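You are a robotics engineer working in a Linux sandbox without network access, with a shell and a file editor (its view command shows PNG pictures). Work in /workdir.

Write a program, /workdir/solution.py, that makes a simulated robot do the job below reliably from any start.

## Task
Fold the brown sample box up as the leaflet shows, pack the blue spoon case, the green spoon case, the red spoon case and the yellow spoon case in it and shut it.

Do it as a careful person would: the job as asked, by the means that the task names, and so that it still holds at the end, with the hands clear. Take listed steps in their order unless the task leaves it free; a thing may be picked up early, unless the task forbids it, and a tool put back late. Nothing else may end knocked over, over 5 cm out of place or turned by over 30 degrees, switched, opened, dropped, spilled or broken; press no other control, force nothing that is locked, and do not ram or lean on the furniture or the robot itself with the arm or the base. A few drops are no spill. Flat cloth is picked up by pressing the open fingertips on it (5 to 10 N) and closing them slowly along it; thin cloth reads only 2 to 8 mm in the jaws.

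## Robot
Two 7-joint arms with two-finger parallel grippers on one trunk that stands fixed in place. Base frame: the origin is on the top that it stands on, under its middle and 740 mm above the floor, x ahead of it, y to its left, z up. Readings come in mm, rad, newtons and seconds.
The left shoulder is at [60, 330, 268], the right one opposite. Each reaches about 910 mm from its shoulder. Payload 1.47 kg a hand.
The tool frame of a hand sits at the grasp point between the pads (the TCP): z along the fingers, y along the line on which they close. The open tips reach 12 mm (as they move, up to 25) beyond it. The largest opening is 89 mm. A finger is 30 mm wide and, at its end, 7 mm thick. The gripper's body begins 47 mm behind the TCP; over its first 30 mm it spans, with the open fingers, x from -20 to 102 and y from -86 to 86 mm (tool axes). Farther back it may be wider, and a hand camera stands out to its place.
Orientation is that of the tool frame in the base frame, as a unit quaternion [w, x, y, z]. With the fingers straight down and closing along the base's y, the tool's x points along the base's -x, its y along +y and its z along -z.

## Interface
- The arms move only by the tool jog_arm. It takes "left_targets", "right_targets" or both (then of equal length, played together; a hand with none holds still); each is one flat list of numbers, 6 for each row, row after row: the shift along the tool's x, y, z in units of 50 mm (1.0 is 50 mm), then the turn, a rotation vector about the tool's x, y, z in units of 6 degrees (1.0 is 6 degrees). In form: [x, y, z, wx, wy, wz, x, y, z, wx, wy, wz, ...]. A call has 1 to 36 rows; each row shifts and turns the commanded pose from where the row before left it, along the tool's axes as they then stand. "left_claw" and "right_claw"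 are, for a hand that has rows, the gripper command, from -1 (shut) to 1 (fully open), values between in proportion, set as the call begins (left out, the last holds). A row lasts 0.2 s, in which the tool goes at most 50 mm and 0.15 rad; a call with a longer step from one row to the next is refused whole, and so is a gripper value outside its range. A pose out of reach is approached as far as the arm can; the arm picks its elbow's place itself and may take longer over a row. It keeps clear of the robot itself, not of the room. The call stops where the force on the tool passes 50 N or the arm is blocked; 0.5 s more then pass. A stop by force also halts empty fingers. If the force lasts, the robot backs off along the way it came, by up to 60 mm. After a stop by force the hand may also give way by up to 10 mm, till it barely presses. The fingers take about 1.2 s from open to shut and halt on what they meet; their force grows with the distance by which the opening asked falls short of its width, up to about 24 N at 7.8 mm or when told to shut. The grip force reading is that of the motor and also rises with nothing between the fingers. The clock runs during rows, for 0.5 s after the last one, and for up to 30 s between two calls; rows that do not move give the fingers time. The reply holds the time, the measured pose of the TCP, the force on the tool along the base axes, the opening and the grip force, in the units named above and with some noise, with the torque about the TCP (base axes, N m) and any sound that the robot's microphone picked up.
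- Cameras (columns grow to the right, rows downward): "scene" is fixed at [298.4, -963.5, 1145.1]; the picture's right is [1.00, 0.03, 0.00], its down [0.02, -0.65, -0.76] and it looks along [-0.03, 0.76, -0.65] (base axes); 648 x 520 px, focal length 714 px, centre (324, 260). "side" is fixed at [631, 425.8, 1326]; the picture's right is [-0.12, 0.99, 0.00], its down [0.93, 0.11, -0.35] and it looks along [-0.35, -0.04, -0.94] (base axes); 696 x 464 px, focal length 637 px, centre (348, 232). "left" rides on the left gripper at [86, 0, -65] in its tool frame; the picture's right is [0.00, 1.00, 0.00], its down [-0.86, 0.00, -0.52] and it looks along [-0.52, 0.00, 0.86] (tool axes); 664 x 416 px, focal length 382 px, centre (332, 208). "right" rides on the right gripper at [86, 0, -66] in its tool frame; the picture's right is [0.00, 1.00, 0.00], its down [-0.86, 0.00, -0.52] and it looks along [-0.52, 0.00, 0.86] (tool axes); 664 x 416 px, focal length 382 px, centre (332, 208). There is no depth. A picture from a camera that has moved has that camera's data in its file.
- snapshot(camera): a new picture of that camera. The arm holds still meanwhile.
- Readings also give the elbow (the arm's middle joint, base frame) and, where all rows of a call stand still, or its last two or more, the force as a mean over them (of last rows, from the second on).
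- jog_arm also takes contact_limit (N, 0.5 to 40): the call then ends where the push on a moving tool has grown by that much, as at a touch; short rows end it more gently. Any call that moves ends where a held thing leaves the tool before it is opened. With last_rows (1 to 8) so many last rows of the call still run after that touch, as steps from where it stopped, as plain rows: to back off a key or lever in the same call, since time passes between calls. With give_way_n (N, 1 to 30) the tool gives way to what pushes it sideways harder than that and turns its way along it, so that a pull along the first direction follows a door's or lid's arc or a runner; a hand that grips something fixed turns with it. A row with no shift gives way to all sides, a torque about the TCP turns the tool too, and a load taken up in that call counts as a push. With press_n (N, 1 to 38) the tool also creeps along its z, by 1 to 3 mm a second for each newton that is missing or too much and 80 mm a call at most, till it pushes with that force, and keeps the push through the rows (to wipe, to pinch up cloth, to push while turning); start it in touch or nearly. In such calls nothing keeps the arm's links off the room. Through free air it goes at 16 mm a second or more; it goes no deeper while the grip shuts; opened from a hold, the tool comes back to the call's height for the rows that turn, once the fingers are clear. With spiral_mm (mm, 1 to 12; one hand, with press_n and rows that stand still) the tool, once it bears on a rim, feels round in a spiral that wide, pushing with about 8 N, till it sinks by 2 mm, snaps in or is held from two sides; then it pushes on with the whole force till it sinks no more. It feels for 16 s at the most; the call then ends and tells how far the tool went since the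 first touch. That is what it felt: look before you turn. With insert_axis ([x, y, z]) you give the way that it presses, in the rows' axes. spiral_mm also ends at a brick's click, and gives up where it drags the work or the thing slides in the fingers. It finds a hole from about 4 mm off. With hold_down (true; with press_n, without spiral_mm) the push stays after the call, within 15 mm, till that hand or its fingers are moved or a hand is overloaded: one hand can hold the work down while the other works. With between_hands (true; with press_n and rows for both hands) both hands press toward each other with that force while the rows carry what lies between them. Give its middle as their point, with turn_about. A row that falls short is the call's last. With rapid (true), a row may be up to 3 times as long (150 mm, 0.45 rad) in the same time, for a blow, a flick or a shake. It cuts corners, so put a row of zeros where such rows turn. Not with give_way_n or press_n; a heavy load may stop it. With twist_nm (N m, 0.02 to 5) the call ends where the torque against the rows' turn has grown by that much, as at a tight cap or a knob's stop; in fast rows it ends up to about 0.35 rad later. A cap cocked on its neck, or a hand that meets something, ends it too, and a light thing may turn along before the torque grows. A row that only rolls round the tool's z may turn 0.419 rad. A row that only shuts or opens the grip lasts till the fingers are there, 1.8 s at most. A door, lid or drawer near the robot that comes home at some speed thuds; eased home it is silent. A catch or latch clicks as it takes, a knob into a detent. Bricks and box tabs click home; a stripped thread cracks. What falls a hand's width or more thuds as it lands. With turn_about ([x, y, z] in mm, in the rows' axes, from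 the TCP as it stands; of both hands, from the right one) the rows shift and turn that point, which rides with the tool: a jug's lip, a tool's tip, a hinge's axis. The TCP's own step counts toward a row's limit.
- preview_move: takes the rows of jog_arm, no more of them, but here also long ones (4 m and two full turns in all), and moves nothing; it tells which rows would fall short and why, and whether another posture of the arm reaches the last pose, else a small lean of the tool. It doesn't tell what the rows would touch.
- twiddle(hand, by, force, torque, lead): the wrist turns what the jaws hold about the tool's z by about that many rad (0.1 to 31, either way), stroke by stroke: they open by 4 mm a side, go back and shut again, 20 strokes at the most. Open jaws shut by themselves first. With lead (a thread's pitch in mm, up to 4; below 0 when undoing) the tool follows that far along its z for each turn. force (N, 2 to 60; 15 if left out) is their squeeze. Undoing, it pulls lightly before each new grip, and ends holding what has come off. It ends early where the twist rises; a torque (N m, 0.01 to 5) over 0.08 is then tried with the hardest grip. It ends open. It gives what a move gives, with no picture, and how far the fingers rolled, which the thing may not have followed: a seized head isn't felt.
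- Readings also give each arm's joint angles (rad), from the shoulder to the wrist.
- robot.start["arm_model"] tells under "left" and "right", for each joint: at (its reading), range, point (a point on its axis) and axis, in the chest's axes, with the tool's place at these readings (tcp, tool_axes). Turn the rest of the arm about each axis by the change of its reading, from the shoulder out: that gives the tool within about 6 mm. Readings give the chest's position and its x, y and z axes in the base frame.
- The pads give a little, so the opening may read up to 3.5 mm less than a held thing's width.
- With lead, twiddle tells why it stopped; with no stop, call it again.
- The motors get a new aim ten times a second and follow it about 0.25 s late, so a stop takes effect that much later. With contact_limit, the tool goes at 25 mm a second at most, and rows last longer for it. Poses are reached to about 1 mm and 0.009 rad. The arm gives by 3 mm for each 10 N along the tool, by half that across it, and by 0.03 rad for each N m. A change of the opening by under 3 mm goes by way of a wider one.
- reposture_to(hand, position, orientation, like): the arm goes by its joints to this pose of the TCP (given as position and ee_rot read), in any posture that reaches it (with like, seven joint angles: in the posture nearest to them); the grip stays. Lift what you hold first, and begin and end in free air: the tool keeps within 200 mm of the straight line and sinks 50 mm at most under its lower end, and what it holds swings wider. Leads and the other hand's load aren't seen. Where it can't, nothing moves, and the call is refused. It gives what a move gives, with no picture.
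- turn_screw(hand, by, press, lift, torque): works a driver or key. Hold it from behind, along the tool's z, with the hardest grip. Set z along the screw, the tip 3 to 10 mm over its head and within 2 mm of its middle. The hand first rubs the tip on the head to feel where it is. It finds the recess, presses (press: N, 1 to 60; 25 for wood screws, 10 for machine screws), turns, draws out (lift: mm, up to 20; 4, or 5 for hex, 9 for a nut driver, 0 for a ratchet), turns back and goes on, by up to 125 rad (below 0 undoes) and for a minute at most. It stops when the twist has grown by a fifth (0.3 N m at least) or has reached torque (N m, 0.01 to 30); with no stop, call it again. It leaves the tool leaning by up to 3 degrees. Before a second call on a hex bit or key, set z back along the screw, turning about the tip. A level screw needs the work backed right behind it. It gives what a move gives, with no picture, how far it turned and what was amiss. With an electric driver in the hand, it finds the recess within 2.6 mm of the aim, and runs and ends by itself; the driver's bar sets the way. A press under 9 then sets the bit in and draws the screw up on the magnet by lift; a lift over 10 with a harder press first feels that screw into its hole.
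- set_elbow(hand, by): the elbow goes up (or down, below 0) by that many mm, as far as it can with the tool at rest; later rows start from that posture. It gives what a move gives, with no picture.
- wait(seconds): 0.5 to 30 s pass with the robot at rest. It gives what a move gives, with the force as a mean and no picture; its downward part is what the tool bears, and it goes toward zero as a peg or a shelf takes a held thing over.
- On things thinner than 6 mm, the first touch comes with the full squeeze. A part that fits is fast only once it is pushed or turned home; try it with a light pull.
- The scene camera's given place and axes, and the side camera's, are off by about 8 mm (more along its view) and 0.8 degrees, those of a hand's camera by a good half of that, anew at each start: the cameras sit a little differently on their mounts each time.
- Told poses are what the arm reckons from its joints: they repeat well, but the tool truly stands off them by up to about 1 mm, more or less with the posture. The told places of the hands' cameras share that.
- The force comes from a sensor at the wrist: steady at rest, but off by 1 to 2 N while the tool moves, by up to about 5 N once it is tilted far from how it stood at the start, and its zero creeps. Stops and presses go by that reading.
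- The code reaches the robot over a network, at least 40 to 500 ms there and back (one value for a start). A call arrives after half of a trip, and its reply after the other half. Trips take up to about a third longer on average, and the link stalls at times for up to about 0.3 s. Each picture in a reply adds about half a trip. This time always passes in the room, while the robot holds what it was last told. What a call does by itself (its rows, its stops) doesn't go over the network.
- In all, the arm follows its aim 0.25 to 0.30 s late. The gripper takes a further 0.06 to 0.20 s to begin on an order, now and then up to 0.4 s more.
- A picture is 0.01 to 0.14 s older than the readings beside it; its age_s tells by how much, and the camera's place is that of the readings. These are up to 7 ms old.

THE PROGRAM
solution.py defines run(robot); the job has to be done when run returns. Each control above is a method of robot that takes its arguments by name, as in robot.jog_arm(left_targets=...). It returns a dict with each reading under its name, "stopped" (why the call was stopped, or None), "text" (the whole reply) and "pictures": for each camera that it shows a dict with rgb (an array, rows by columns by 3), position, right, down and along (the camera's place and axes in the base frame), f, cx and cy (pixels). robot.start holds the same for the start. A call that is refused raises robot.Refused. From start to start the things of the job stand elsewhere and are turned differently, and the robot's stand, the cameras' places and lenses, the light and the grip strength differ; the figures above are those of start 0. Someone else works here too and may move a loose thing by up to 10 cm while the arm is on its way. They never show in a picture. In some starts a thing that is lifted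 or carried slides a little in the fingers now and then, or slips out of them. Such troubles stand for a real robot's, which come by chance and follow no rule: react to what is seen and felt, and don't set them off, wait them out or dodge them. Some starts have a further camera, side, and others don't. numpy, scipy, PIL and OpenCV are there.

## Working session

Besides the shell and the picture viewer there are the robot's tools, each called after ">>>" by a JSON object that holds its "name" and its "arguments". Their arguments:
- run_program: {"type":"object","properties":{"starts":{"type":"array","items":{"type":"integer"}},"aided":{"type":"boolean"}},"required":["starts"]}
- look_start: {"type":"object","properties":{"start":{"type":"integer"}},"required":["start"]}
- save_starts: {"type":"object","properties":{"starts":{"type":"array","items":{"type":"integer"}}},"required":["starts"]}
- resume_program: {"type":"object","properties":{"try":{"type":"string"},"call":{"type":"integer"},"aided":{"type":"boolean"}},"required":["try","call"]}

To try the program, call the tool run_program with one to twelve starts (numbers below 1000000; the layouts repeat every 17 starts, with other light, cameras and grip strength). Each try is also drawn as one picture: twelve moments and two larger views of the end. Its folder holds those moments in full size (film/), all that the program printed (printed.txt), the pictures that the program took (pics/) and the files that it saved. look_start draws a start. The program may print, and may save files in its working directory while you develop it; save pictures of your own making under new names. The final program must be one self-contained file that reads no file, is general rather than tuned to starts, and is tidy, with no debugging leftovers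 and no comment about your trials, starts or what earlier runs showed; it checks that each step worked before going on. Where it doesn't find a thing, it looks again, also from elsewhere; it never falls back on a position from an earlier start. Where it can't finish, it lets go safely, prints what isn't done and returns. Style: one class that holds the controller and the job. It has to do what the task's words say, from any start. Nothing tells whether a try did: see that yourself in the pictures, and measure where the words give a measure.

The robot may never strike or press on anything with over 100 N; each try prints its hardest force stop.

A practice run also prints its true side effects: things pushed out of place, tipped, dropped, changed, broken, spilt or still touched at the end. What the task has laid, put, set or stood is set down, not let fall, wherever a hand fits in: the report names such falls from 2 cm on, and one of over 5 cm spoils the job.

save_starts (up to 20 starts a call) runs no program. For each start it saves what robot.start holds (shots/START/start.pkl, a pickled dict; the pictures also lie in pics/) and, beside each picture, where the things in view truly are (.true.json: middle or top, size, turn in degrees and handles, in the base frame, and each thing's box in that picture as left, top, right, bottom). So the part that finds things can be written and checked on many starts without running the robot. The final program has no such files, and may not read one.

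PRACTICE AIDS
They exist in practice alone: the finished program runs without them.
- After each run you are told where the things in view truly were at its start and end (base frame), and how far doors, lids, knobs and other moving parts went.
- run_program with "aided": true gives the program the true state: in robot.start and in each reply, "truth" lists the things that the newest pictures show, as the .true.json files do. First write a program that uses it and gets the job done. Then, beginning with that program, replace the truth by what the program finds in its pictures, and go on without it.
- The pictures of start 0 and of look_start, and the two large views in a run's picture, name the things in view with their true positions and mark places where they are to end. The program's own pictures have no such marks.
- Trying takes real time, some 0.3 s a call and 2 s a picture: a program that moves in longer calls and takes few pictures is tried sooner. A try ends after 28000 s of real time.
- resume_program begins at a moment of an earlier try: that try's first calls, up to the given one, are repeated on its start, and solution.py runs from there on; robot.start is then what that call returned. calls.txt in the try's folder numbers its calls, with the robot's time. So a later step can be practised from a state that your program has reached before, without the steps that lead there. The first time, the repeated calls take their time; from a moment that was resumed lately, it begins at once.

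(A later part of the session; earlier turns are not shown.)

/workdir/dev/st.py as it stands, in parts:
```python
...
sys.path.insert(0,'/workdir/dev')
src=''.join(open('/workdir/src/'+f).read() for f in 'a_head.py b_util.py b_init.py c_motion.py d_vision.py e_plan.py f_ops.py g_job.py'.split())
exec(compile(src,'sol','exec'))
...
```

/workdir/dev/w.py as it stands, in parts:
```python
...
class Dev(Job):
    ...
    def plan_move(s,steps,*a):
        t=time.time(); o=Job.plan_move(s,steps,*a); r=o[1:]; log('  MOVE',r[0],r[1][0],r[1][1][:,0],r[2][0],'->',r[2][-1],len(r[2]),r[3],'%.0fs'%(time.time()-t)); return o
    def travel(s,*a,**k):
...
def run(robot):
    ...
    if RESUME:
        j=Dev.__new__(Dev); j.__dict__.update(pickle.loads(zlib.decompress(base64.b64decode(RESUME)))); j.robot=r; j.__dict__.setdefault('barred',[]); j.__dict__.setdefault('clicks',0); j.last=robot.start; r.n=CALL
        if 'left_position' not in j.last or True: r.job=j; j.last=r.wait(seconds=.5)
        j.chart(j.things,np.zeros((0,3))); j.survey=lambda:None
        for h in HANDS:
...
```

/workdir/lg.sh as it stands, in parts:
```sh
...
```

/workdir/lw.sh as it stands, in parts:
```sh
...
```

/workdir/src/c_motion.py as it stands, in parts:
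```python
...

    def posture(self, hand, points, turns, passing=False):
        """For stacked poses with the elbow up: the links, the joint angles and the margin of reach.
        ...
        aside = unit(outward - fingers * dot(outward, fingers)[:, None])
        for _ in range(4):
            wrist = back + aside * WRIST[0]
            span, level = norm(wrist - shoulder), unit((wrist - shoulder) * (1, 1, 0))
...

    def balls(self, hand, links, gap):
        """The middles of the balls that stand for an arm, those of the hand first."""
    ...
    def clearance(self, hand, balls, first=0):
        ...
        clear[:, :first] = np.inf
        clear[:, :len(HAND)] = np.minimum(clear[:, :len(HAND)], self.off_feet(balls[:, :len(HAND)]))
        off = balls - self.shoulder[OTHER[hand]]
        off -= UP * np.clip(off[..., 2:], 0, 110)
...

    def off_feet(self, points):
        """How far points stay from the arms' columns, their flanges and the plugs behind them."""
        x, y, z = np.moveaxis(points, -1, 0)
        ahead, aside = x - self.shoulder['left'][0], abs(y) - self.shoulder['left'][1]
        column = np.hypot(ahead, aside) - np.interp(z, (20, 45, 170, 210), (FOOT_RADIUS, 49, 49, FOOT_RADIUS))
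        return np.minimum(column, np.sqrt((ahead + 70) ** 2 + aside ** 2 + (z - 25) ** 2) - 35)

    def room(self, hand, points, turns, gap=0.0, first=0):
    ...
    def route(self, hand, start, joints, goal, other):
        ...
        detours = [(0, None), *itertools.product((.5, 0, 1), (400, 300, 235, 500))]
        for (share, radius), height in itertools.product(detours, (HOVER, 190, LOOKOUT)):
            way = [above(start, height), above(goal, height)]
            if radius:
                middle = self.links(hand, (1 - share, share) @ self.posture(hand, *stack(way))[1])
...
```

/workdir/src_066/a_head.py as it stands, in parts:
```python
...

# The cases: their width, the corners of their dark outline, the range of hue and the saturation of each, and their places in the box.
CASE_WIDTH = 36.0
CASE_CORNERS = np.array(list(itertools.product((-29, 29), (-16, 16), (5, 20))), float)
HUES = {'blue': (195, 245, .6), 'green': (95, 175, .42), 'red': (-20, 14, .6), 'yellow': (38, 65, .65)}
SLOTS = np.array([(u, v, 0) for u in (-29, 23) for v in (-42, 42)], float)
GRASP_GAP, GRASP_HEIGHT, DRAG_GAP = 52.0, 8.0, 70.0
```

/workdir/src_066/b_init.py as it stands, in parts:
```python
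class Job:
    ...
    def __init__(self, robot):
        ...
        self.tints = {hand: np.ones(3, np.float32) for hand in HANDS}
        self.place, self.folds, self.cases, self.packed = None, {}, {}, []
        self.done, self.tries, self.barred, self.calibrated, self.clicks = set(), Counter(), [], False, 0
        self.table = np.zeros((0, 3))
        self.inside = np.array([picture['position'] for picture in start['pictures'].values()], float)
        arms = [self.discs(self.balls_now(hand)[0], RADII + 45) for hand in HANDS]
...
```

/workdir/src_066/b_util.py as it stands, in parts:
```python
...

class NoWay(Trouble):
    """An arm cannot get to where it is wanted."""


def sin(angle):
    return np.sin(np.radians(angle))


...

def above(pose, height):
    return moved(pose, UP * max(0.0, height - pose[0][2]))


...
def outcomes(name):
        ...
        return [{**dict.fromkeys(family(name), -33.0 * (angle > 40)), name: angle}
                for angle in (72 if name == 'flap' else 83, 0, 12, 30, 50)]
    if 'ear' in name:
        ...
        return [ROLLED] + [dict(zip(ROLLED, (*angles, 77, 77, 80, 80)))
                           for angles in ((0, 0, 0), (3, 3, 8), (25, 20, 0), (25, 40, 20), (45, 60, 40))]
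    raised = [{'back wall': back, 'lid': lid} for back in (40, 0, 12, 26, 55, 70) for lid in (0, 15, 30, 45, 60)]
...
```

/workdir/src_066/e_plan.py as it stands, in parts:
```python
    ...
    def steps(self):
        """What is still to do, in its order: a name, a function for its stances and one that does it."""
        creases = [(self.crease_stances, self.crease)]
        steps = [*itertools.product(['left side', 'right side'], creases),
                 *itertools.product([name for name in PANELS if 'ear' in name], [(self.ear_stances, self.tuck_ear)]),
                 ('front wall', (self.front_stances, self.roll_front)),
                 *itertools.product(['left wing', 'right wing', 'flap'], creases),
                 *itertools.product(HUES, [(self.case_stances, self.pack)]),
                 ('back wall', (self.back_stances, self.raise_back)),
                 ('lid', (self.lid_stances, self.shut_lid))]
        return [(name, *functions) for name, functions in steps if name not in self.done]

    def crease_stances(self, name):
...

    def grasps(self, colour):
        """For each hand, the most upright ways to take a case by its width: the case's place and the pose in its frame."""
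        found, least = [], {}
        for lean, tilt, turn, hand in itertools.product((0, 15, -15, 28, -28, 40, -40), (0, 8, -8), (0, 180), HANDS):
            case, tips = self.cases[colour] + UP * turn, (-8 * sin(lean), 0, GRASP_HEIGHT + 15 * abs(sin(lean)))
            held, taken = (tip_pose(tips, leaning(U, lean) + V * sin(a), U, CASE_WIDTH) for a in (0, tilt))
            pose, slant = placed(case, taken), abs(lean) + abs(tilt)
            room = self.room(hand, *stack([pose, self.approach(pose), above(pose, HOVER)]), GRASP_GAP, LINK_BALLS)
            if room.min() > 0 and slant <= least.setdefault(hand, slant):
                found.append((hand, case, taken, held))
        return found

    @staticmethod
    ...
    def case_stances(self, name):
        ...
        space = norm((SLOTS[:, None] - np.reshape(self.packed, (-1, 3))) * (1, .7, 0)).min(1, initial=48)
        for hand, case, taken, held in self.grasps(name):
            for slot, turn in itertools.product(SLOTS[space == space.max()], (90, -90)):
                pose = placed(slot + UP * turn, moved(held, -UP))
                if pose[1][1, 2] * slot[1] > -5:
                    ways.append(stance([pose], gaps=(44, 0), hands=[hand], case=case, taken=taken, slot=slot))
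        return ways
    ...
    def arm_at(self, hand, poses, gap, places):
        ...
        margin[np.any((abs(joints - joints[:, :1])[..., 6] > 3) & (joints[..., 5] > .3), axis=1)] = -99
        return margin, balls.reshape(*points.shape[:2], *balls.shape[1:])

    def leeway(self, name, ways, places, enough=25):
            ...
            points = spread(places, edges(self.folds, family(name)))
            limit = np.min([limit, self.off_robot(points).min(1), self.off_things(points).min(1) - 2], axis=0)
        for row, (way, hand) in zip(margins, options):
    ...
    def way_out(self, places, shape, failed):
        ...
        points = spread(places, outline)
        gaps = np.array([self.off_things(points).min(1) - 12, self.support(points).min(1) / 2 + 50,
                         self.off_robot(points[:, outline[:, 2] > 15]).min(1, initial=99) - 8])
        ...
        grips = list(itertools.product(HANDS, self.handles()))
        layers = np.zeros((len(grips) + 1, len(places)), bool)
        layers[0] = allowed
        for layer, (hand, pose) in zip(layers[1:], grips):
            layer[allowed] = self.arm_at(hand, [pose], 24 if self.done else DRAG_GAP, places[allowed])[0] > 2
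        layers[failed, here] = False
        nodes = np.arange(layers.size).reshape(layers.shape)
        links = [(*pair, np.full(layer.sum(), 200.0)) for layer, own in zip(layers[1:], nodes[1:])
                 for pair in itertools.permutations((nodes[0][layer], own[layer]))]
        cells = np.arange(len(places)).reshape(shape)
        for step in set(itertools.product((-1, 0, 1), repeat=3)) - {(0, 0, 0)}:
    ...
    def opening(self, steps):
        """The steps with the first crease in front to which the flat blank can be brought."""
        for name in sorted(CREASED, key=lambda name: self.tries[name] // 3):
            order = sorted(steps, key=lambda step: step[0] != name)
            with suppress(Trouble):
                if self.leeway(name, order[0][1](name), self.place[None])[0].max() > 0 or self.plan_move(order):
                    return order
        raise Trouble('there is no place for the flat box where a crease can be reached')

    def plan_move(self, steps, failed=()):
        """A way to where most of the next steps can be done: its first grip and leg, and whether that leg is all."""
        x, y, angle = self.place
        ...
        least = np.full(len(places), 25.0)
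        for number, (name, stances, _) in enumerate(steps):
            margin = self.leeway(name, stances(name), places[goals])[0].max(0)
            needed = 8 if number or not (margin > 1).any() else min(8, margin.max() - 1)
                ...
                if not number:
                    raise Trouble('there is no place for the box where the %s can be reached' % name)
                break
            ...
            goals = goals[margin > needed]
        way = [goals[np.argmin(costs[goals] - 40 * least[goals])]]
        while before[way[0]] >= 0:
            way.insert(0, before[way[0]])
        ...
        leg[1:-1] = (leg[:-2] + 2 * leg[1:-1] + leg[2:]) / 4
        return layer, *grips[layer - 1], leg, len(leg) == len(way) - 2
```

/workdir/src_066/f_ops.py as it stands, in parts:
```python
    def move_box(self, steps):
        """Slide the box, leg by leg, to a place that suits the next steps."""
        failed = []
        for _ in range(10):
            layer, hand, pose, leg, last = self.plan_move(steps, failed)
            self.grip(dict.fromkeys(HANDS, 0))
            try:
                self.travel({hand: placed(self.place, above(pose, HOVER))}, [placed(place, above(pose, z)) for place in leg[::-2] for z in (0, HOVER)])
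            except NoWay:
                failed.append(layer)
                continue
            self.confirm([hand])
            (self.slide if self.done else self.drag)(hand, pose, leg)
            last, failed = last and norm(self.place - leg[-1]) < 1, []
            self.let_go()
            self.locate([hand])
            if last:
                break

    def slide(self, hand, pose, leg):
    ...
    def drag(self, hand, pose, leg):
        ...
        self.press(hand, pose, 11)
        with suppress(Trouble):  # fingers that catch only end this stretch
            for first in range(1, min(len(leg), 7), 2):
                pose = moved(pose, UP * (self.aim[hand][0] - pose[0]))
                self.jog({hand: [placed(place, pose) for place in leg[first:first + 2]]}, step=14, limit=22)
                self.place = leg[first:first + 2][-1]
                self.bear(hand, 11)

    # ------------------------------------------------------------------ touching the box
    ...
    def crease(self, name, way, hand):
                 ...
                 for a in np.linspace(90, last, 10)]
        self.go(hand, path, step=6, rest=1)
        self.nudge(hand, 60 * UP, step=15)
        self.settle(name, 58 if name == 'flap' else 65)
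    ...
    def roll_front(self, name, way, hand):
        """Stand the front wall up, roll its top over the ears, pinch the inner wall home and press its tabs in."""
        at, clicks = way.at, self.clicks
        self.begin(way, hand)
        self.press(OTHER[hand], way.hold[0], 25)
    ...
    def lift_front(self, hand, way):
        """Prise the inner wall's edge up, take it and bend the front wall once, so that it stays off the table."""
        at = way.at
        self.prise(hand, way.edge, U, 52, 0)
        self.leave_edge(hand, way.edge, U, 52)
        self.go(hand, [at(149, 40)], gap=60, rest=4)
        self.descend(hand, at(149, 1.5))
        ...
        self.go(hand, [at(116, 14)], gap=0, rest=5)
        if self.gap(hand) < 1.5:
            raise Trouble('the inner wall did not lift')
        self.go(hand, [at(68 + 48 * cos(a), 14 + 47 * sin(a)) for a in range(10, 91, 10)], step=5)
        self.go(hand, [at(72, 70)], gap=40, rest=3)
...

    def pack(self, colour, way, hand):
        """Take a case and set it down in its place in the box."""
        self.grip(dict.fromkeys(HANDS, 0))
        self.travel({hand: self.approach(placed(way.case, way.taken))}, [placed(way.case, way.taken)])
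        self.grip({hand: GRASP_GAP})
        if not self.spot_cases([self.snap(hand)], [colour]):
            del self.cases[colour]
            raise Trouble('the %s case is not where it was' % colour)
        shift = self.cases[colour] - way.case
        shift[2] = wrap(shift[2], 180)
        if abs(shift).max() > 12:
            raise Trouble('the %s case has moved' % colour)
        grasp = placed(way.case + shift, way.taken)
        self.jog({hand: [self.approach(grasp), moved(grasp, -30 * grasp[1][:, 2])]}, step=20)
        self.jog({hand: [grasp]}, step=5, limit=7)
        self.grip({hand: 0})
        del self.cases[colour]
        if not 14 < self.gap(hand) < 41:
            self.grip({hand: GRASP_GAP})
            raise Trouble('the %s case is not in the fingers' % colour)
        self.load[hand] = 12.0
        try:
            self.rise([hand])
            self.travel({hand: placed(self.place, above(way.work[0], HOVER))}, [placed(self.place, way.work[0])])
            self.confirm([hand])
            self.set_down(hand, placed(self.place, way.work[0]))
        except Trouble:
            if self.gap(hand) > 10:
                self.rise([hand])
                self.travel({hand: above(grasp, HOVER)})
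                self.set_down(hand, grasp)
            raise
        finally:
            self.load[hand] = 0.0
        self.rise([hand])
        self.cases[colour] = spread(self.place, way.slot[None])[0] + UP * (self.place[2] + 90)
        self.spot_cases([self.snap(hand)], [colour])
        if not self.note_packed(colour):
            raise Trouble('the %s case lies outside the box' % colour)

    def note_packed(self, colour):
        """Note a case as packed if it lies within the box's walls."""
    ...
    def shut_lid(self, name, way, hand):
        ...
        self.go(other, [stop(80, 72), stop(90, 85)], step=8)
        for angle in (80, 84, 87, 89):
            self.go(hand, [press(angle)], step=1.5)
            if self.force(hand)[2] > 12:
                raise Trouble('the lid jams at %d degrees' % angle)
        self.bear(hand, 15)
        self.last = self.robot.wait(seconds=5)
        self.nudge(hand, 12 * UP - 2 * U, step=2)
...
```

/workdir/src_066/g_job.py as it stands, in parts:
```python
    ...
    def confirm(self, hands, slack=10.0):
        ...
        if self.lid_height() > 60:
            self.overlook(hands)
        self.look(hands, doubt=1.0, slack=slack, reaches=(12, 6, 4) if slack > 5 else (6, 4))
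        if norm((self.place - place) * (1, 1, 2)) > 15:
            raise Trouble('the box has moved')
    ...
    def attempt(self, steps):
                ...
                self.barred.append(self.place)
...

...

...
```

```bash
cd /workdir && ./lg.sh 066_start0 852 860 1 | cut -c1-130;  W=170 ./lw.sh 066_start13 1030 1072 'shut|bear|TRU|TROU|withd|let_go'
```

```text
852 1374s jog shut_lid R [-40.1 0.4 43.2] F[0.7 -0.6 1.7] g84.8 
859 1387s wai shut_lid r F[-3.1 1.9 11.6] 
860 1389s jog shut_lid R [-43. 0.4 40.5] F[0.1 0.1 -0.1] g84.5 
1037 grip R [63.2 31.6 50.8] F[0.2 -0.3 -0.2] g23.5 
1038 let_go R [63.7 31.4 61.5] F[0. -0.3 -0.3] g23.5 
1039 rise R [63.7 31. 125.2] F[0.1 -0.3 0.] g23.5 
 TRU ERR [1.2 0.3 0.5] tilt 0 LFE=90 LS=89 IW=101 WT=78 FW=90 RFE=90 RS=89 BW=36 LBE=90 RBE=90 RW=82 LW=83 LID=1 FL=74
1041 grip L [-546.7 -69.3 150.3] F[-0. 0.3 0.1] g0.0 R [62.8 31.4 125.] F[0. -0.2 -0.1] g0.0 
1042 travel L [-275.5 -0.2 124.7] F[0. 0.4 0.4] g0.0 
1043 travel R [101.1 -0.2 124.4] F[1.3 -0.7 -0.5] g0.0 
 TRU ERR [1.4 -0.1 0.5] tilt 0 LFE=90 LS=89 IW=101 WT=78 FW=90 RFE=90 RS=89 BW=36 LBE=90 RBE=90 RW=82 LW=83 FL=74
1048 grip L [-276.9 -0.2 270.] F[0. 0.4 -0.1] g84.4 R [100.7 -0.3 270.1] F[1.5 -1.1 -0.4] g80.0 
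1049 descend R [100.5 -0.7 125.3] F[1.5 -1.4 -0.7] g80.0 
1050 descend R [100.8 -0. 42.6] F[-0.1 0.7 0.2] g80.0 
1051 shut_lid R [89. 0.1 42.7] F[0.4 0.7 0.] g80.0 
1052 descend L [-277.2 0.8 125.] F[0.5 0.7 0.1] g84.4 
1053 descend L [-277.8 0.7 42.8] F[-0.5 0. 0.] g84.4 
1054 shut_lid L [-74.6 1.2 95.2] F[-2.1 -0.2 1.3] g84.8 
1055 shut_lid L [-40.7 2.6 80.2] F[-7.3 -1.5 11.5] g84.0 
1056 shut_lid R [94.7 0.2 102.] F[-0. 0.7 0.4] g80.0 
1057 shut_lid R [72.2 -0.6 76.4] F[-0.1 0.6 -0.1] g80.0 
1058 shut_lid L [-39. 2.7 70.9] F[-3.7 -1. 12.5] g85.3 
1059 shut_lid R [109.3 0. 94.2] F[0.1 0.3 0.3] g80.0 
1060 shut_lid L [-38. 3.4 68.] F[-4.1 -1. 14.7] g84.4 
!! TROUBLE lid the lid jams at 80 degrees
1061 let_go L [-46.2 3.3 67.5] F[-2.5 0.8 5.8] g86.1 
1062 rise L [-46.8 0.8 125.2] F[-0.6 -0.4 -0.4] g84.4 
1063 let_go R [112.8 -0.5 103.2] F[-0.1 0.7 0.1] g80.0 
1064 rise R [112.8 0.1 124.7] F[-0.1 0.6 0.4] g80.0 
 TRU ERR [-67.5 0.9 0.4] tilt 0 LFE=90 LS=89 IW=101 WT=78 FW=90 RFE=90 RS=89 BW=47 LBE=90 RBE=90 RW=80 LW=83 LID=21 FL=74
 TRU ERR [-67.3 0.9 0.3] tilt 0 LFE=90 LS=89 IW=101 WT=78 FW=90 RFE=90 RS=89 BW=47 LBE=90 RBE=90 RW=80 LW=83 LID=21 FL=74
 TRU ERR [0.5 0.7 0.3] tilt 0 LFE=90 LS=89 IW=101 WT=78 FW=90 RFE=90 RS=88 BW=47 LBE=90 RBE=90 RW=80 LW=83 LID=21 FL=74
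```

```bash
cd /workdir && cat > /tmp/e2.py <<'EOF'
exec(open('dev/ed.py').read())
sub('a_head.py',
("CASE_WIDTH = 36.0\n","CASE_LENGTH, CASE_WIDTH = 62.0, 36.0\n"),
("# The cases: their width, the corners of their dark outline, the range of hue and the saturation of each, and their places in the box.",
 "# The cases: their size, the corners of their dark outline, the range of hue and the saturation of each, and their\n# places in the box."),
("GRASP_GAP, GRASP_HEIGHT, DRAG_GAP = 52.0, 8.0, 70.0","GRASP_PLAY, GRASP_HEIGHT, DRAG_GAP = 16.0, 8.0, 70.0"),
)
sub('b_util.py',
("for angle in (72 if name == 'flap' else 83, 0, 12, 30, 50)]","for angle in (72 if name == 'flap' else 90 if 'wing' in name else 80, 0, 12, 30, 50)]"),
("((0, 0, 0), (3, 3, 8), (25, 20, 0),","((0, 0, 0), (3, 3, 8), (3, 20, 20), (25, 20, 0),"),
)
sub('b_init.py',
("self.place, self.folds, self.cases, self.packed = None, {}, {}, []","self.place, self.folds, self.cases, self.packed, self.vacant = None, {}, {}, [], []"),
("        self.table = np.zeros((0, 3))\n","        self.table, self.daring = np.zeros((0, 3)), 0\n"),
)
sub('c_motion.py',
("""        clear[:, :len(HAND)] = np.minimum(clear[:, :len(HAND)], self.off_feet(balls[:, :len(HAND)]))
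""","""        kept = np.interp(balls[:, :len(HAND), 2], (80, 110), (83, 72))  # what the robot keeps free round its feet
        clear[:, :len(HAND)] = np.minimum(clear[:, :len(HAND)], self.off_feet(balls[:, :len(HAND)], kept))
"""),
("    def off_feet(self, points):","    def off_feet(self, points, radius=FOOT_RADIUS):"),
("""        column = np.hypot(ahead, aside) - np.interp(z, (20, 45, 170, 210), (FOOT_RADIUS, 49, 49, FOOT_RADIUS))
        return np.minimum(column, np.sqrt((ahead + 70) ** 2 + aside ** 2 + (z - 25) ** 2) - 35)
""","""        plug = np.sqrt((ahead + 70) ** 2 + aside ** 2 + (z - 25) ** 2) - 35
        return np.minimum(np.hypot(ahead, aside) - radius, plug)
"""),
("How far points stay from the arms' columns, their flanges and the plugs behind them.","How far points stay from the arms' columns and the plugs behind them."),
("""        for (share, radius), height in itertools.product(detours, (HOVER, 190, LOOKOUT)):
            way = [above(start, height), above(goal, height)]
""","""        ceiling = max(LOOKOUT, start[0][2], goal[0][2]) + 20 if self.done else np.inf
        for shift, (share, radius), height in itertools.product((above, level), detours, (HOVER, 190, 235, LOOKOUT)):
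            way = [shift(start, height), shift(goal, height)]
"""),
("""            if margin[1:-1].min() >= min(0, margin[[0, -1]].min()) - 5 and links[0][12:-12, 2].min() > HOVER - 25 \\
                    and np.all(free(self.balls(hand, links, self.gap(hand))) >= needed):
""","""            heights = links[0][12:-12, 2]
            if (margin[1:-1].min() >= min(0, margin[[0, -1]].min()) - 5
                    and HOVER - 25 < heights.min() and heights.max() < ceiling
                    and np.all(free(self.balls(hand, links, self.gap(hand))) >= needed)):
"""),
)
sub('b_util.py',
('''def above(pose, height):
    return moved(pose, UP * max(0.0, height - pose[0][2]))
''','''def level(pose, height):
    return moved(pose, UP * (height - pose[0][2]))


def above(pose, height):
    return level(pose, max(height, pose[0][2]))
'''))
s=open(p+'c_motion.py').read()
a=s.index('    def posture('); b=s.index('    def balls(self')
import re
s=s[:a]+re.sub(r'\blevel\b','ahead',s[a:b])+s[b:]
open(p+'c_motion.py','w').write(s)

sub('e_plan.py',
('''        creases = [(self.crease_stances, self.crease)]
        steps = [*itertools.product(['left side', 'right side'], creases),
                 *itertools.product([name for name in PANELS if 'ear' in name], [(self.ear_stances, self.tuck_ear)]),
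                 ('front wall', (self.front_stances, self.roll_front)),
                 *itertools.product(['left wing', 'right wing', 'flap'], creases),
                 *itertools.product(HUES, [(self.case_stances, self.pack)]),
                 ('back wall', (self.back_stances, self.raise_back)),
                 ('lid', (self.lid_stances, self.shut_lid))]
        return [(name, *functions) for name, functions in steps if name not in self.done]
''','''        stages = [(['left side', 'right side'], self.crease_stances, self.crease),
                  ([name for name in PANELS if 'ear' in name], self.ear_stances, self.tuck_ear),
                  (['front wall'], self.front_stances, self.roll_front),
                  (['left wing', 'right wing', 'flap'], self.crease_stances, self.crease),
                  (HUES, self.case_stances, self.pack),
                  (['back wall'], self.back_stances, self.raise_back),
                  (['lid'], self.lid_stances, self.shut_lid)]
        return [(name, stances, act) for names, stances, act in stages
                for name in sorted(names, key=lambda name: self.tries[name] // 3) if name not in self.done]
'''),
('''        """What is still to do, in its order: a name, a function for its stances and one that does it."""''',
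 '''        """What is still to do, in its order: a name, a function for its stances and one that does it.

        A step that keeps failing waits till the end of its stage.
        """'''),
('''    def grasps(self, colour):
        """For each hand, the most upright ways to take a case by its width: the case's place and the pose in its frame."""
        found, least = [], {}
        for lean, tilt, turn, hand in itertools.product((0, 15, -15, 28, -28, 40, -40), (0, 8, -8), (0, 180), HANDS):
            case, tips = self.cases[colour] + UP * turn, (-8 * sin(lean), 0, GRASP_HEIGHT + 15 * abs(sin(lean)))
            held, taken = (tip_pose(tips, leaning(U, lean) + V * sin(a), U, CASE_WIDTH) for a in (0, tilt))
            pose, slant = placed(case, taken), abs(lean) + abs(tilt)
            room = self.room(hand, *stack([pose, self.approach(pose), above(pose, HOVER)]), GRASP_GAP, LINK_BALLS)
            if room.min() > 0 and slant <= least.setdefault(hand, slant):
                found.append((hand, case, taken, held))
        return found
''','''    def grasps(self, colour, width=CASE_WIDTH):
        """For each hand, the most upright ways to take a case across: the poses in which it is taken and set down."""
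        found, least = [], {}
        for lean, tilt, turn, hand in itertools.product((0, 15, -15, 28, -28, 40, -40), (0, 8, -8), (0, 180), HANDS):
            frame = self.cases[colour] + UP * (turn + 90 * (width == CASE_LENGTH))
            tips = (-8 * sin(lean), 0, GRASP_HEIGHT + 15 * abs(sin(lean)))
            held, taken = (tip_pose(tips, leaning(U, lean) + V * sin(a), U, width) for a in (0, tilt))
            pose, slant = placed(frame, taken), abs(lean) + abs(tilt)
            if self.can_grasp(hand, pose, width) and slant <= least.setdefault(hand, slant):
                found.append(SimpleNamespace(hand=hand, width=width, case=self.cases[colour], pose=pose, held=held))
        return found

    def can_grasp(self, hand, pose, width):
        poses = stack([pose, self.approach(pose), above(pose, HOVER)])
        return self.room(hand, *poses, width + GRASP_PLAY, LINK_BALLS).min() > 0
'''),
('''        for hand, case, taken, held in self.grasps(name):
''','''        for grasp in self.grasps(name):
'''),
("moved(held, -UP))","moved(grasp.held, -UP))"),
("hands=[hand], case=case, taken=taken, slot=slot))","hands=[grasp.hand], grasp=grasp, slot=slot))"),
("        return margin, balls.reshape(","        return margin + self.daring, balls.reshape("),
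("self.off_things(points).min(1) - 2], axis=0)","self.off_things(points).min(1) - 2 + self.daring], axis=0)"),
("        gaps = np.array([self.off_things(points).min(1) - 12,","        gaps = np.array([self.off_things(points).min(1) - 12 + self.daring,"),
('''        layers = np.zeros((len(grips) + 1, len(places)), bool)
        layers[0] = allowed
        for layer, (hand, pose) in zip(layers[1:], grips):
            layer[allowed] = self.arm_at(hand, [pose], 24 if self.done else DRAG_GAP, places[allowed])[0] > 2
        layers[failed, here] = False
        nodes = np.arange(layers.size).reshape(layers.shape)
        links = [(*pair, np.full(layer.sum(), 200.0)) for layer, own in zip(layers[1:], nodes[1:])
                 for pair in itertools.permutations((nodes[0][layer], own[layer]))]
''','''        margins = np.full((len(grips) + 1, len(places)), -99.0)
        for row, (hand, pose) in zip(margins[1:], grips):
            row[allowed] = self.arm_at(hand, [pose], 24 if self.done else DRAG_GAP, places[allowed])[0]
        margins[:, here] += 6  # the box is here already, so no error of getting here has to be allowed for
        margins[failed, here] = -99
        layers, nodes = margins > 2, np.arange(margins.size).reshape(margins.shape)
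        links = [(*pair, 200 + 30 * np.maximum(10 - margin[layer], 0)) for layer, margin, own in zip(layers, margins, nodes)
                 for pair in itertools.permutations((nodes[0][layer], own[layer]))]
'''),
('''        """The steps with the first crease in front to which the flat blank can be brought."""
        for name in sorted(CREASED, key=lambda name: self.tries[name] // 3):
            order = sorted(steps, key=lambda step: step[0] != name)
            with suppress(Trouble):
                if self.leeway(name, order[0][1](name), self.place[None])[0].max() > 0 or self.plan_move(order):
                    return order
        raise Trouble('there is no place for the flat box where a crease can be reached')
''','''        """The steps with that crease in front to which the flat blank is brought most easily, a side if it can be."""
        def cost(step):
            name, stances, _ = step
            extra = 300 * ('side' not in name) + 500 * (self.tries[name] // 3)
            with suppress(Trouble):
                near = self.leeway(name, stances(name), self.place[None])[0].max() > 0
                return extra + (0 if near else self.plan_move([step]).cost)
            return 1e6 + extra

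        first = min((step for step in steps if step[0] in CREASED), key=cost)
        return sorted(steps, key=lambda step: step is not first)
'''),
("its first grip and leg, and whether that leg is all.","its cost, and its first grip and leg."),
("        for number, (name, stances, _) in enumerate(steps):\n","        for number, (name, stances, _) in enumerate(steps if self.done else steps[:1]):\n"),
("        way = [goals[np.argmin(costs[goals] - 40 * least[goals])]]\n","        way = [goals[np.argmin(costs[goals] - (40 if self.done else 10) * least[goals])]]\n"),
("        return layer, *grips[layer - 1], leg, len(leg) == len(way) - 2\n","        hand, pose = grips[layer - 1]\n        return SimpleNamespace(cost=costs[way[-1]], layer=layer, hand=hand, pose=pose, leg=leg)\n"),
)

sub('f_ops.py',
('''        """Slide the box, leg by leg, to a place that suits the next steps."""
        failed = []
        for _ in range(10):
            layer, hand, pose, leg, last = self.plan_move(steps, failed)
            self.grip(dict.fromkeys(HANDS, 0))
            try:
                self.travel({hand: placed(self.place, above(pose, HOVER))}, [placed(place, above(pose, z)) for place in leg[::-2] for z in (0, HOVER)])
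            except NoWay:
                failed.append(layer)
                continue
            self.confirm([hand])
            (self.slide if self.done else self.drag)(hand, pose, leg)
            last, failed = last and norm(self.place - leg[-1]) < 1, []
            self.let_go()
            self.locate([hand])
            if last:
                break
''','''        """Slide the box by one leg of its way to a place that suits the next steps."""
        failed = []
        self.grip(dict.fromkeys(HANDS, 0))
        while True:
            plan = self.plan_move(steps, failed)
            later = [placed(place, above(plan.pose, z)) for place in plan.leg[::-2] for z in (0, HOVER)]
            with suppress(NoWay):
                self.travel({plan.hand: placed(self.place, above(plan.pose, HOVER))}, later)
                break
            failed.append(plan.layer)
        self.confirm([plan.hand])
        (self.slide if self.done else self.drag)(plan.hand, plan.pose, plan.leg)
        self.let_go()
        self.locate([plan.hand])
'''),
('''        with suppress(Trouble):  # fingers that catch only end this stretch
            for first in range(1, min(len(leg), 7), 2):
                pose = moved(pose, UP * (self.aim[hand][0] - pose[0]))
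                self.jog({hand: [placed(place, pose) for place in leg[first:first + 2]]}, step=14, limit=22)
                self.place = leg[first:first + 2][-1]
                self.bear(hand, 11)
''','''        for self.place in [*leg[1:8], leg[:8][-1]]:
            with suppress(Trouble):  # fingers that catch end only this step
                self.go(hand, [level(pose, self.aim[hand][0][2])], step=14, limit=22)
            self.bear(hand, 11)
'''),
('''        at, clicks = way.at, self.clicks
''','''        at, clicks = way.at, self.clicks
'''),
('''        at = way.at
        self.prise(hand, way.edge, U, 52, 0)
        self.leave_edge(hand, way.edge, U, 52)
''','''        at, raised = way.at, sum(self.folds.get(name, 0) for name in ('front wall', 'wall top', 'inner wall'))
        if raised < 30:
            self.prise(hand, way.edge, U, 52, max(0, raised))
            self.go(hand, [way.edge(52 * cos(a) + 8, 32) for a in (60, 70, 80)], step=6)
            self.leave_edge(hand, way.edge, U, 52)
'''),
('''        if self.gap(hand) < 1.5:
            raise Trouble('the inner wall did not lift')
''','''        if not 1.5 < self.gap(hand) < 9:
            raise Trouble('the inner wall did not stand up between the fingers')
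'''),
("        self.go(hand, path, step=6, rest=1)\n","        self.go(hand, path, step=6, rest=SETTING // 3 if 'wing' in name else 1)\n"),
('''        for angle in (80, 84, 87, 89):
            self.go(hand, [press(angle)], step=1.5)
            if self.force(hand)[2] > 12:
                raise Trouble('the lid jams at %d degrees' % angle)
        self.bear(hand, 15)
''','''        for angle in (80, 84, 87, 90, 92):
            self.go(hand, [press(angle)], step=1.5)
            if self.force(hand)[2] > 12:
                raise Trouble('the lid jams at %d degrees' % angle)
'''),
)
s=open(p+'f_ops.py').read()
a=s.index('    def pack('); b=s.index('    def note_packed(')
s=s[:a]+'''    def pack(self, colour, way, hand):
        """Set a case down in its place in the box."""
        self.carry(colour, way.grasp, way.work[0], into_box=True)
        self.cases[colour] = spread(self.place, way.slot[None])[0] + UP * (self.place[2] + 90)
        self.spot_cases([self.snap(hand)], [colour])
        if not self.note_packed(colour):
            raise Trouble('the %s case lies outside the box' % colour)
        self.vacant.append(way.grasp.case)

    def draw_out(self, colour):
        """Take a case that stands too near an arm's foot by its ends, and set it down where a packed one stood."""
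        for spot, grasp, turn in itertools.product(self.vacant, self.grasps(colour, CASE_LENGTH), (90, -90)):
            goal = placed(spot + UP * turn, grasp.held)
            if self.can_grasp(grasp.hand, goal, CASE_LENGTH):
                self.carry(colour, grasp, goal)
                self.cases[colour] = spot
                return
        raise Trouble('the %s case cannot be reached' % colour)

    def carry(self, colour, grasp, goal, into_box=False):
        """Take a case and set it down in a pose of the base frame or the box frame; if that fails, put it back."""
        def target():
            return placed(self.place, goal) if into_box else goal

        hand, taken = grasp.hand, self.take(colour, grasp)
        self.load[hand] = 12.0
        try:
            self.rise([hand])
            self.travel({hand: above(target(), HOVER)}, [target()])
            if into_box:
                self.confirm([hand])
            self.set_down(hand, target())
        except Trouble:
            if self.gap(hand) > 10:
                self.rise([hand])
                self.travel({hand: above(taken, HOVER)})
                self.set_down(hand, taken)
            raise
        finally:
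            self.load[hand] = 0.0
        self.rise([hand])

    def take(self, colour, grasp):
        """Look at a case from close by and shut the fingers on it; gives the pose in which it was taken."""
        hand = grasp.hand
        self.grip(dict.fromkeys(HANDS, 0))
        self.travel({hand: self.approach(grasp.pose)}, [grasp.pose])
        self.grip({hand: grasp.width + GRASP_PLAY})
        if not self.spot_cases([self.snap(hand)], [colour]) and self.tries[colour] % 2 == 0:
            del self.cases[colour]
            raise Trouble('the %s case is not where it was' % colour)
        shift = self.cases[colour] - grasp.case
        shift[2] = wrap(shift[2], 180)
        if abs(shift).max() > 12:
            raise Trouble('the %s case has moved' % colour)
        pose = placed(grasp.case * (1, 1, 0) + shift, moved(grasp.pose, grasp.case * (-1, -1, 0)))
        del self.cases[colour]
        self.jog({hand: [self.approach(pose), moved(pose, -30 * pose[1][:, 2])]}, step=20)
        self.jog({hand: [pose]}, step=5, limit=7)
        self.grip({hand: 0})
        if not 14 < self.gap(hand) < grasp.width + 5:
            self.grip({hand: grasp.width + GRASP_PLAY})
            raise Trouble('the %s case is not in the fingers' % colour)
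        return pose

'''+s[b:]
open(p+'f_ops.py','w').write(s)

sub('g_job.py',
('''        for _ in range(4):
            margins, options''','''        if name in HUES and not self.grasps(name):
            self.draw_out(name)
        for _ in range(10):
            margins, options'''),
('''                self.barred.append(self.place)
            self.move_box(steps)
            if not self.calibrated:
                self.calibrate()
''','''                self.barred.append(self.place)
            self.move_box(steps)
            if not self.calibrated:
                self.calibrate()
'''),
('''                    self.barred = []
                except Trouble as trouble:
                    self.tries[name] += 1
                    if self.tries[name] > 7:
                        raise
                    print('Trying the %s again: %s.' % (name, trouble))
                    self.withdraw()
                    self.locate(HANDS, outcomes(name) + outcomes(self.steps()[0][0]) * (name == 'back wall'))
                    self.barred = [self.place] if self.tries[name] == 4 else []
''','''                    self.barred, self.daring = [], 0
                except Trouble as trouble:
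                    self.recover(name, trouble)
'''),
('''    def run(self):
''','''    def recover(self, name, trouble):
        """Get ready for another try at a step: where there was no place for it, with less room kept round the arms."""
        self.tries[name] += 1
        if self.tries[name] > 8:
            raise trouble
        print('Trying the %s again: %s.' % (name, trouble))
        if isinstance(trouble, NoPlace):
            self.daring = min(self.daring + 5, 10)
        self.withdraw()
        self.locate(HANDS, outcomes(name) + outcomes(self.steps()[0][0]) * (name == 'back wall'))
        self.barred = [self.place] if self.tries[name] == 4 else []

    def run(self):
'''),
('''        self.overlook(hands)
        try:
            self.look(hands, states, STRIDES''','''        try:
            self.overlook(hands)
            self.look(hands, states, STRIDES'''),
('''        self.withdraw()

''' if False else '''trouble))
        self.withdraw()
''' if False else '''            print('Not done: %s (%s).' % (', '.join(step[0] for step in self.steps()), trouble))
        self.withdraw()
''','''            print('Not done: %s (%s).' % (', '.join(step[0] for step in self.steps()), trouble))
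            self.withdraw()
            with suppress(Trouble):
                self.overlook()
'''),
)
sub('e_plan.py',("raise Trouble('there is no place for the box where","raise NoPlace('there is no place for the box where"))
sub('a_head.py',('''    """An arm cannot get to where it is wanted."""
''','''    """An arm cannot get to where it is wanted."""


class NoPlace(Trouble):
    """The box cannot be brought to where a step can be done."""
''')) if 'class NoWay' in open(p+'a_head.py').read() else sub('b_util.py',('''    """An arm cannot get to where it is wanted."""
''','''    """An arm cannot get to where it is wanted."""


class NoPlace(Trouble):
    """The box cannot be brought to where a step can be done."""
'''))
EOF
python /tmp/e2.py && python - <<'EOF'
s=open('/workdir/dev/w.py').read()
s=s.replace("o=Job.plan_move(s,steps,*a); r=o[1:]; log('  MOVE',r[0],r[1][0],r[1][1][:,0],r[2][0],'->',r[2][-1],len(r[2]),r[3],'%.0fs'%(time.time()-t)); return o","o=Job.plan_move(s,steps,*a); log('  MOVE',steps[0][0],o.hand,o.pose[0],o.pose[1][:,0],o.leg[0],'->',o.leg[-1],len(o.leg),'cost %.0f'%o.cost,'%.0fs'%(time.time()-t)); return o")
s=s.replace("j.__dict__.setdefault('clicks',0);","j.__dict__.setdefault('clicks',0); j.__dict__.setdefault('daring',0); j.__dict__.setdefault('vacant',[]);")
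open('/workdir/dev/w.py','w').write(s)
s=open('/workdir/dev/st.py').read()
s=s.replace("    j.chart(j.things","    j.__dict__.setdefault('daring',0); j.__dict__.setdefault('vacant',[]); j.chart(j.things")
open('/workdir/dev/st.py','w').write(s)
EOF
./build.sh && python -c "import solution" && cat dev/v1.py | head -40
```

```text
import sys,pickle,json,time,glob; sys.path.insert(0,'.')
import numpy as np, cv2
import solution as S
from solution import *
np.set_printoptions(precision=1,suppress=True,linewidth=200)
class R: pass
def load(n):
    triples,cal,start=pickle.load(open(f'sv/{n}.pkl','rb')); r=R(); r.start=start; j=Job(r)
    T={}
    for f in glob.glob(f'shots/{n}/pics/*.true.json'):
        for t in json.load(open(f))['things']: T[t['name']]=t
    b=T['brown sample box']; j.true=np.array([*b['centre'][:2],b['yaw']-90]); j.T=T
    return j,triples,cal
def overlay(j,s,scale=1):
    im=cv2.resize(s.rgb,None,fx=scale,fy=scale).copy(); im[cv2.resize(np.uint8(s.hidden),None,fx=scale,fy=scale)>0]//=2
    for name,c in panels(j.folds).items():
        p=j.pixels(s,rim(spread(j.place,c[len(c)//2:]),4))
        for x,y in p:
            if 0<=x<664 and 0<=y<416: cv2.circle(im,(int((x+.5)*scale),int((y+.5)*scale)),0,(0,0,255),-1)
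    for x,y in j.contour(s,6).pixels: cv2.circle(im,(int((x+.5)*scale),int((y+.5)*scale)),1,(255,0,0),-1)
    return im
def save(name,ims,cols=2):
    ims=list(ims)
    while len(ims)%cols: ims.append(ims[0]*0)
    cv2.imwrite(name,np.vstack([np.hstack(ims[i:i+cols]) for i in range(0,len(ims),cols)])[...,::-1])
if __name__=='__main__':
  for n in map(int,sys.argv[1:]):
    j,triples,cal=load(n); shots=[t[0] for t in triples]; t0=time.time()
    j.balance(shots+cal); j.search(shots); a=j.fit(shots,reaches=(24,12,6)); e0=wrap(j.place-j.true)
    b=j.fit(shots+cal,reaches=(12,12,6,4),calibrate=True)
    print(n,'%.2f'%a,e0,'%.2f'%b,wrap(j.place-j.true),j.mounts[0],j.mounts[1],'%.1fs'%(time.time()-t0))
    save(f'v/fit{n}.png',[overlay(j,s) for s in (cal+shots)[:6]])
```

```bash
cd /workdir && cat > dev/t1.py <<'EOF'
from v3 import *
class J(Job):
    def table_edges(self, points):
        cells = np.unique(np.round(points[:, :2] / 6), axis=0) * 6
        L=Job.table_edges(self,points); L=L[0] if isinstance(L,tuple) else L
        for l in L:
            on=abs(cells@l[:2]+l[2])<9; a=np.unique(np.round(cells[on]@(l[1::-1]*(1,-1))/20)); z=points[abs(points[:,:2]@l[:2]+l[2])<6][:,2]
            runs=np.split(a,np.flatnonzero(np.diff(a)>1)+1)
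            print('   line',(l*(10,10,1)).round(),'n',on.sum(),'bins',len(a),'ptp',np.ptp(a),'runs',[len(r) for r in runs],'z %.1f'%np.median(z))
        return Job.table_edges(self,points)
for n in range(12):
    j,triples,cal=load(n); j.__dict__.update(pickle.load(open(f'sv/job{n}.pkl','rb'))); j.__class__=J; j.daring=0
    print(n); j.map_room(triples)
EOF
cd /workdir && python dev/t1.py; python - <<'EOF'
import pickle,numpy as np
np.set_printoptions(precision=2,suppress=True)
import glob
for s in (0,2,4,8,12,13):
    f=sorted(glob.glob(f'/workdir/runs/066_start{s}/state*.pkl'))[0]; print(s,pickle.load(open(f,'rb'))['table'].tolist().__repr__()[:0],np.round(pickle.load(open(f,'rb'))['table'],2).tolist())
EOF
```

```text
0
   line [-10.  -0. 398.] n 360 bins 58 ptp 68.0 runs [30, 28] z -3.2
1
   line [-10.  -0. 402.] n 363 bins 56 ptp 60.0 runs [41, 10, 5] z -3.8
   line [ -0.  10. 494.] n 127 bins 23 ptp 23.0 runs [19, 4] z -1.4
2
   line [  7.   7. 250.] n 165 bins 26 ptp 39.0 runs [11, 2, 13] z -1.5
   line [  7.  -7. 246.] n 124 bins 18 ptp 28.0 runs [7, 1, 10] z -2.3
   line [ -7.  -7. 558.] n 125 bins 24 ptp 29.0 runs [19, 2, 1, 2] z -5.9
3
   line [-10.  -0. 398.] n 426 bins 66 ptp 71.0 runs [62, 4] z -3.1
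   line [  0.  10. 702.] n 96 bins 15 ptp 18.0 runs [14, 1] z -8.4
4
   line [-10.  -0. 350.] n 533 bins 71 ptp 70.0 runs [71] z -4.1
   line [  0.  10. 594.] n 139 bins 23 ptp 22.0 runs [23] z -3.2
   line [-10.  -0. 362.] n 249 bins 68 ptp 69.0 runs [6, 49, 13] z -10.3
   line [ 10.  -0. 146.] n 27 bins 9 ptp 25.0 runs [2, 4, 1, 1, 1] z 2.1
5
   line [-10.  -0. 398.] n 466 bins 67 ptp 70.0 runs [33, 32, 2] z -3.9
   line [  0.  10. 694.] n 102 bins 17 ptp 22.0 runs [3, 14] z -0.4
6
   line [-10.  -0. 402.] n 425 bins 71 ptp 71.0 runs [65, 6] z -2.4
   line [  0.  10. 694.] n 163 bins 22 ptp 21.0 runs [22] z -3.0
   line [-10.  -0. 390.] n 243 bins 67 ptp 71.0 runs [36, 28, 2, 1] z 2.5
7
   line [-10.  -0. 398.] n 438 bins 68 ptp 71.0 runs [34, 27, 7] z -4.0
   line [  0.  10. 694.] n 109 bins 23 ptp 26.0 runs [9, 14] z -3.4
   line [-10.  -0. 410.] n 216 bins 64 ptp 70.0 runs [34, 24, 6] z -5.6
8
   line [ -0. -10. 494.] n 210 bins 35 ptp 34.0 runs [35] z -0.5
   line [-10.  -0. 698.] n 79 bins 16 ptp 52.0 runs [1, 7, 8] z -2.1
   line [-10.   0. 666.] n 43 bins 12 ptp 13.0 runs [1, 5, 6] z -2.5
9
   line [ -0. -10. 490.] n 106 bins 17 ptp 18.0 runs [3, 14] z 2.3
   line [10. -0. 98.] n 129 bins 20 ptp 43.0 runs [10, 2, 5, 3] z 0.6
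   line [ -0. -10. 502.] n 80 bins 17 ptp 18.0 runs [3, 14] z -1.9
   line [  7.   7. 282.] n 47 bins 10 ptp 13.0 runs [6, 4] z -5.9
10
   line [-10.  -0. 398.] n 408 bins 63 ptp 69.0 runs [29, 34] z -4.5
   line [ -0.  10. 642.] n 133 bins 20 ptp 21.0 runs [10, 10] z -0.6
   line [-10.  -0. 410.] n 226 bins 63 ptp 69.0 runs [29, 34] z -9.6
11
   line [-10.  -0. 398.] n 466 bins 61 ptp 70.0 runs [27, 6, 28] z -2.5
   line [  0.  10. 642.] n 152 bins 25 ptp 24.0 runs [25] z 0.7
   line [  0.  10. 654.] n 100 bins 24 ptp 23.0 runs [24] z -6.5
0  [[-1.0, -0.0, 398.0], [-1.0, -0.0, 410.0]]
2  [[0.71, -0.71, 246.0], [0.71, 0.71, 246.0], [-0.7, -0.71, 558.0], [-0.7, -0.71, 546.0]]
4  [[-1.0, -0.0, 354.0], [-1.0, -0.0, 342.0], [0.0, 1.0, 598.0]]
8  [[-0.0, -1.0, 494.0], [1.0, 0.01, 110.0], [-1.0, -0.0, 710.0], [-1.0, -0.01, 698.0]]
12  [[1.0, 0.0, 46.0], [-1.0, 0.01, 758.0], [-0.0, -1.0, 846.0], [-1.0, -0.0, 746.0], [1.0, -0.01, 62.0], [-1.0, -0.0, 770.0]]
13  [[-1.0, -0.0, 354.0], [0.0, 1.0, 594.0], [-1.0, -0.0, 342.0], [0.88, -0.47, 122.0]]
```

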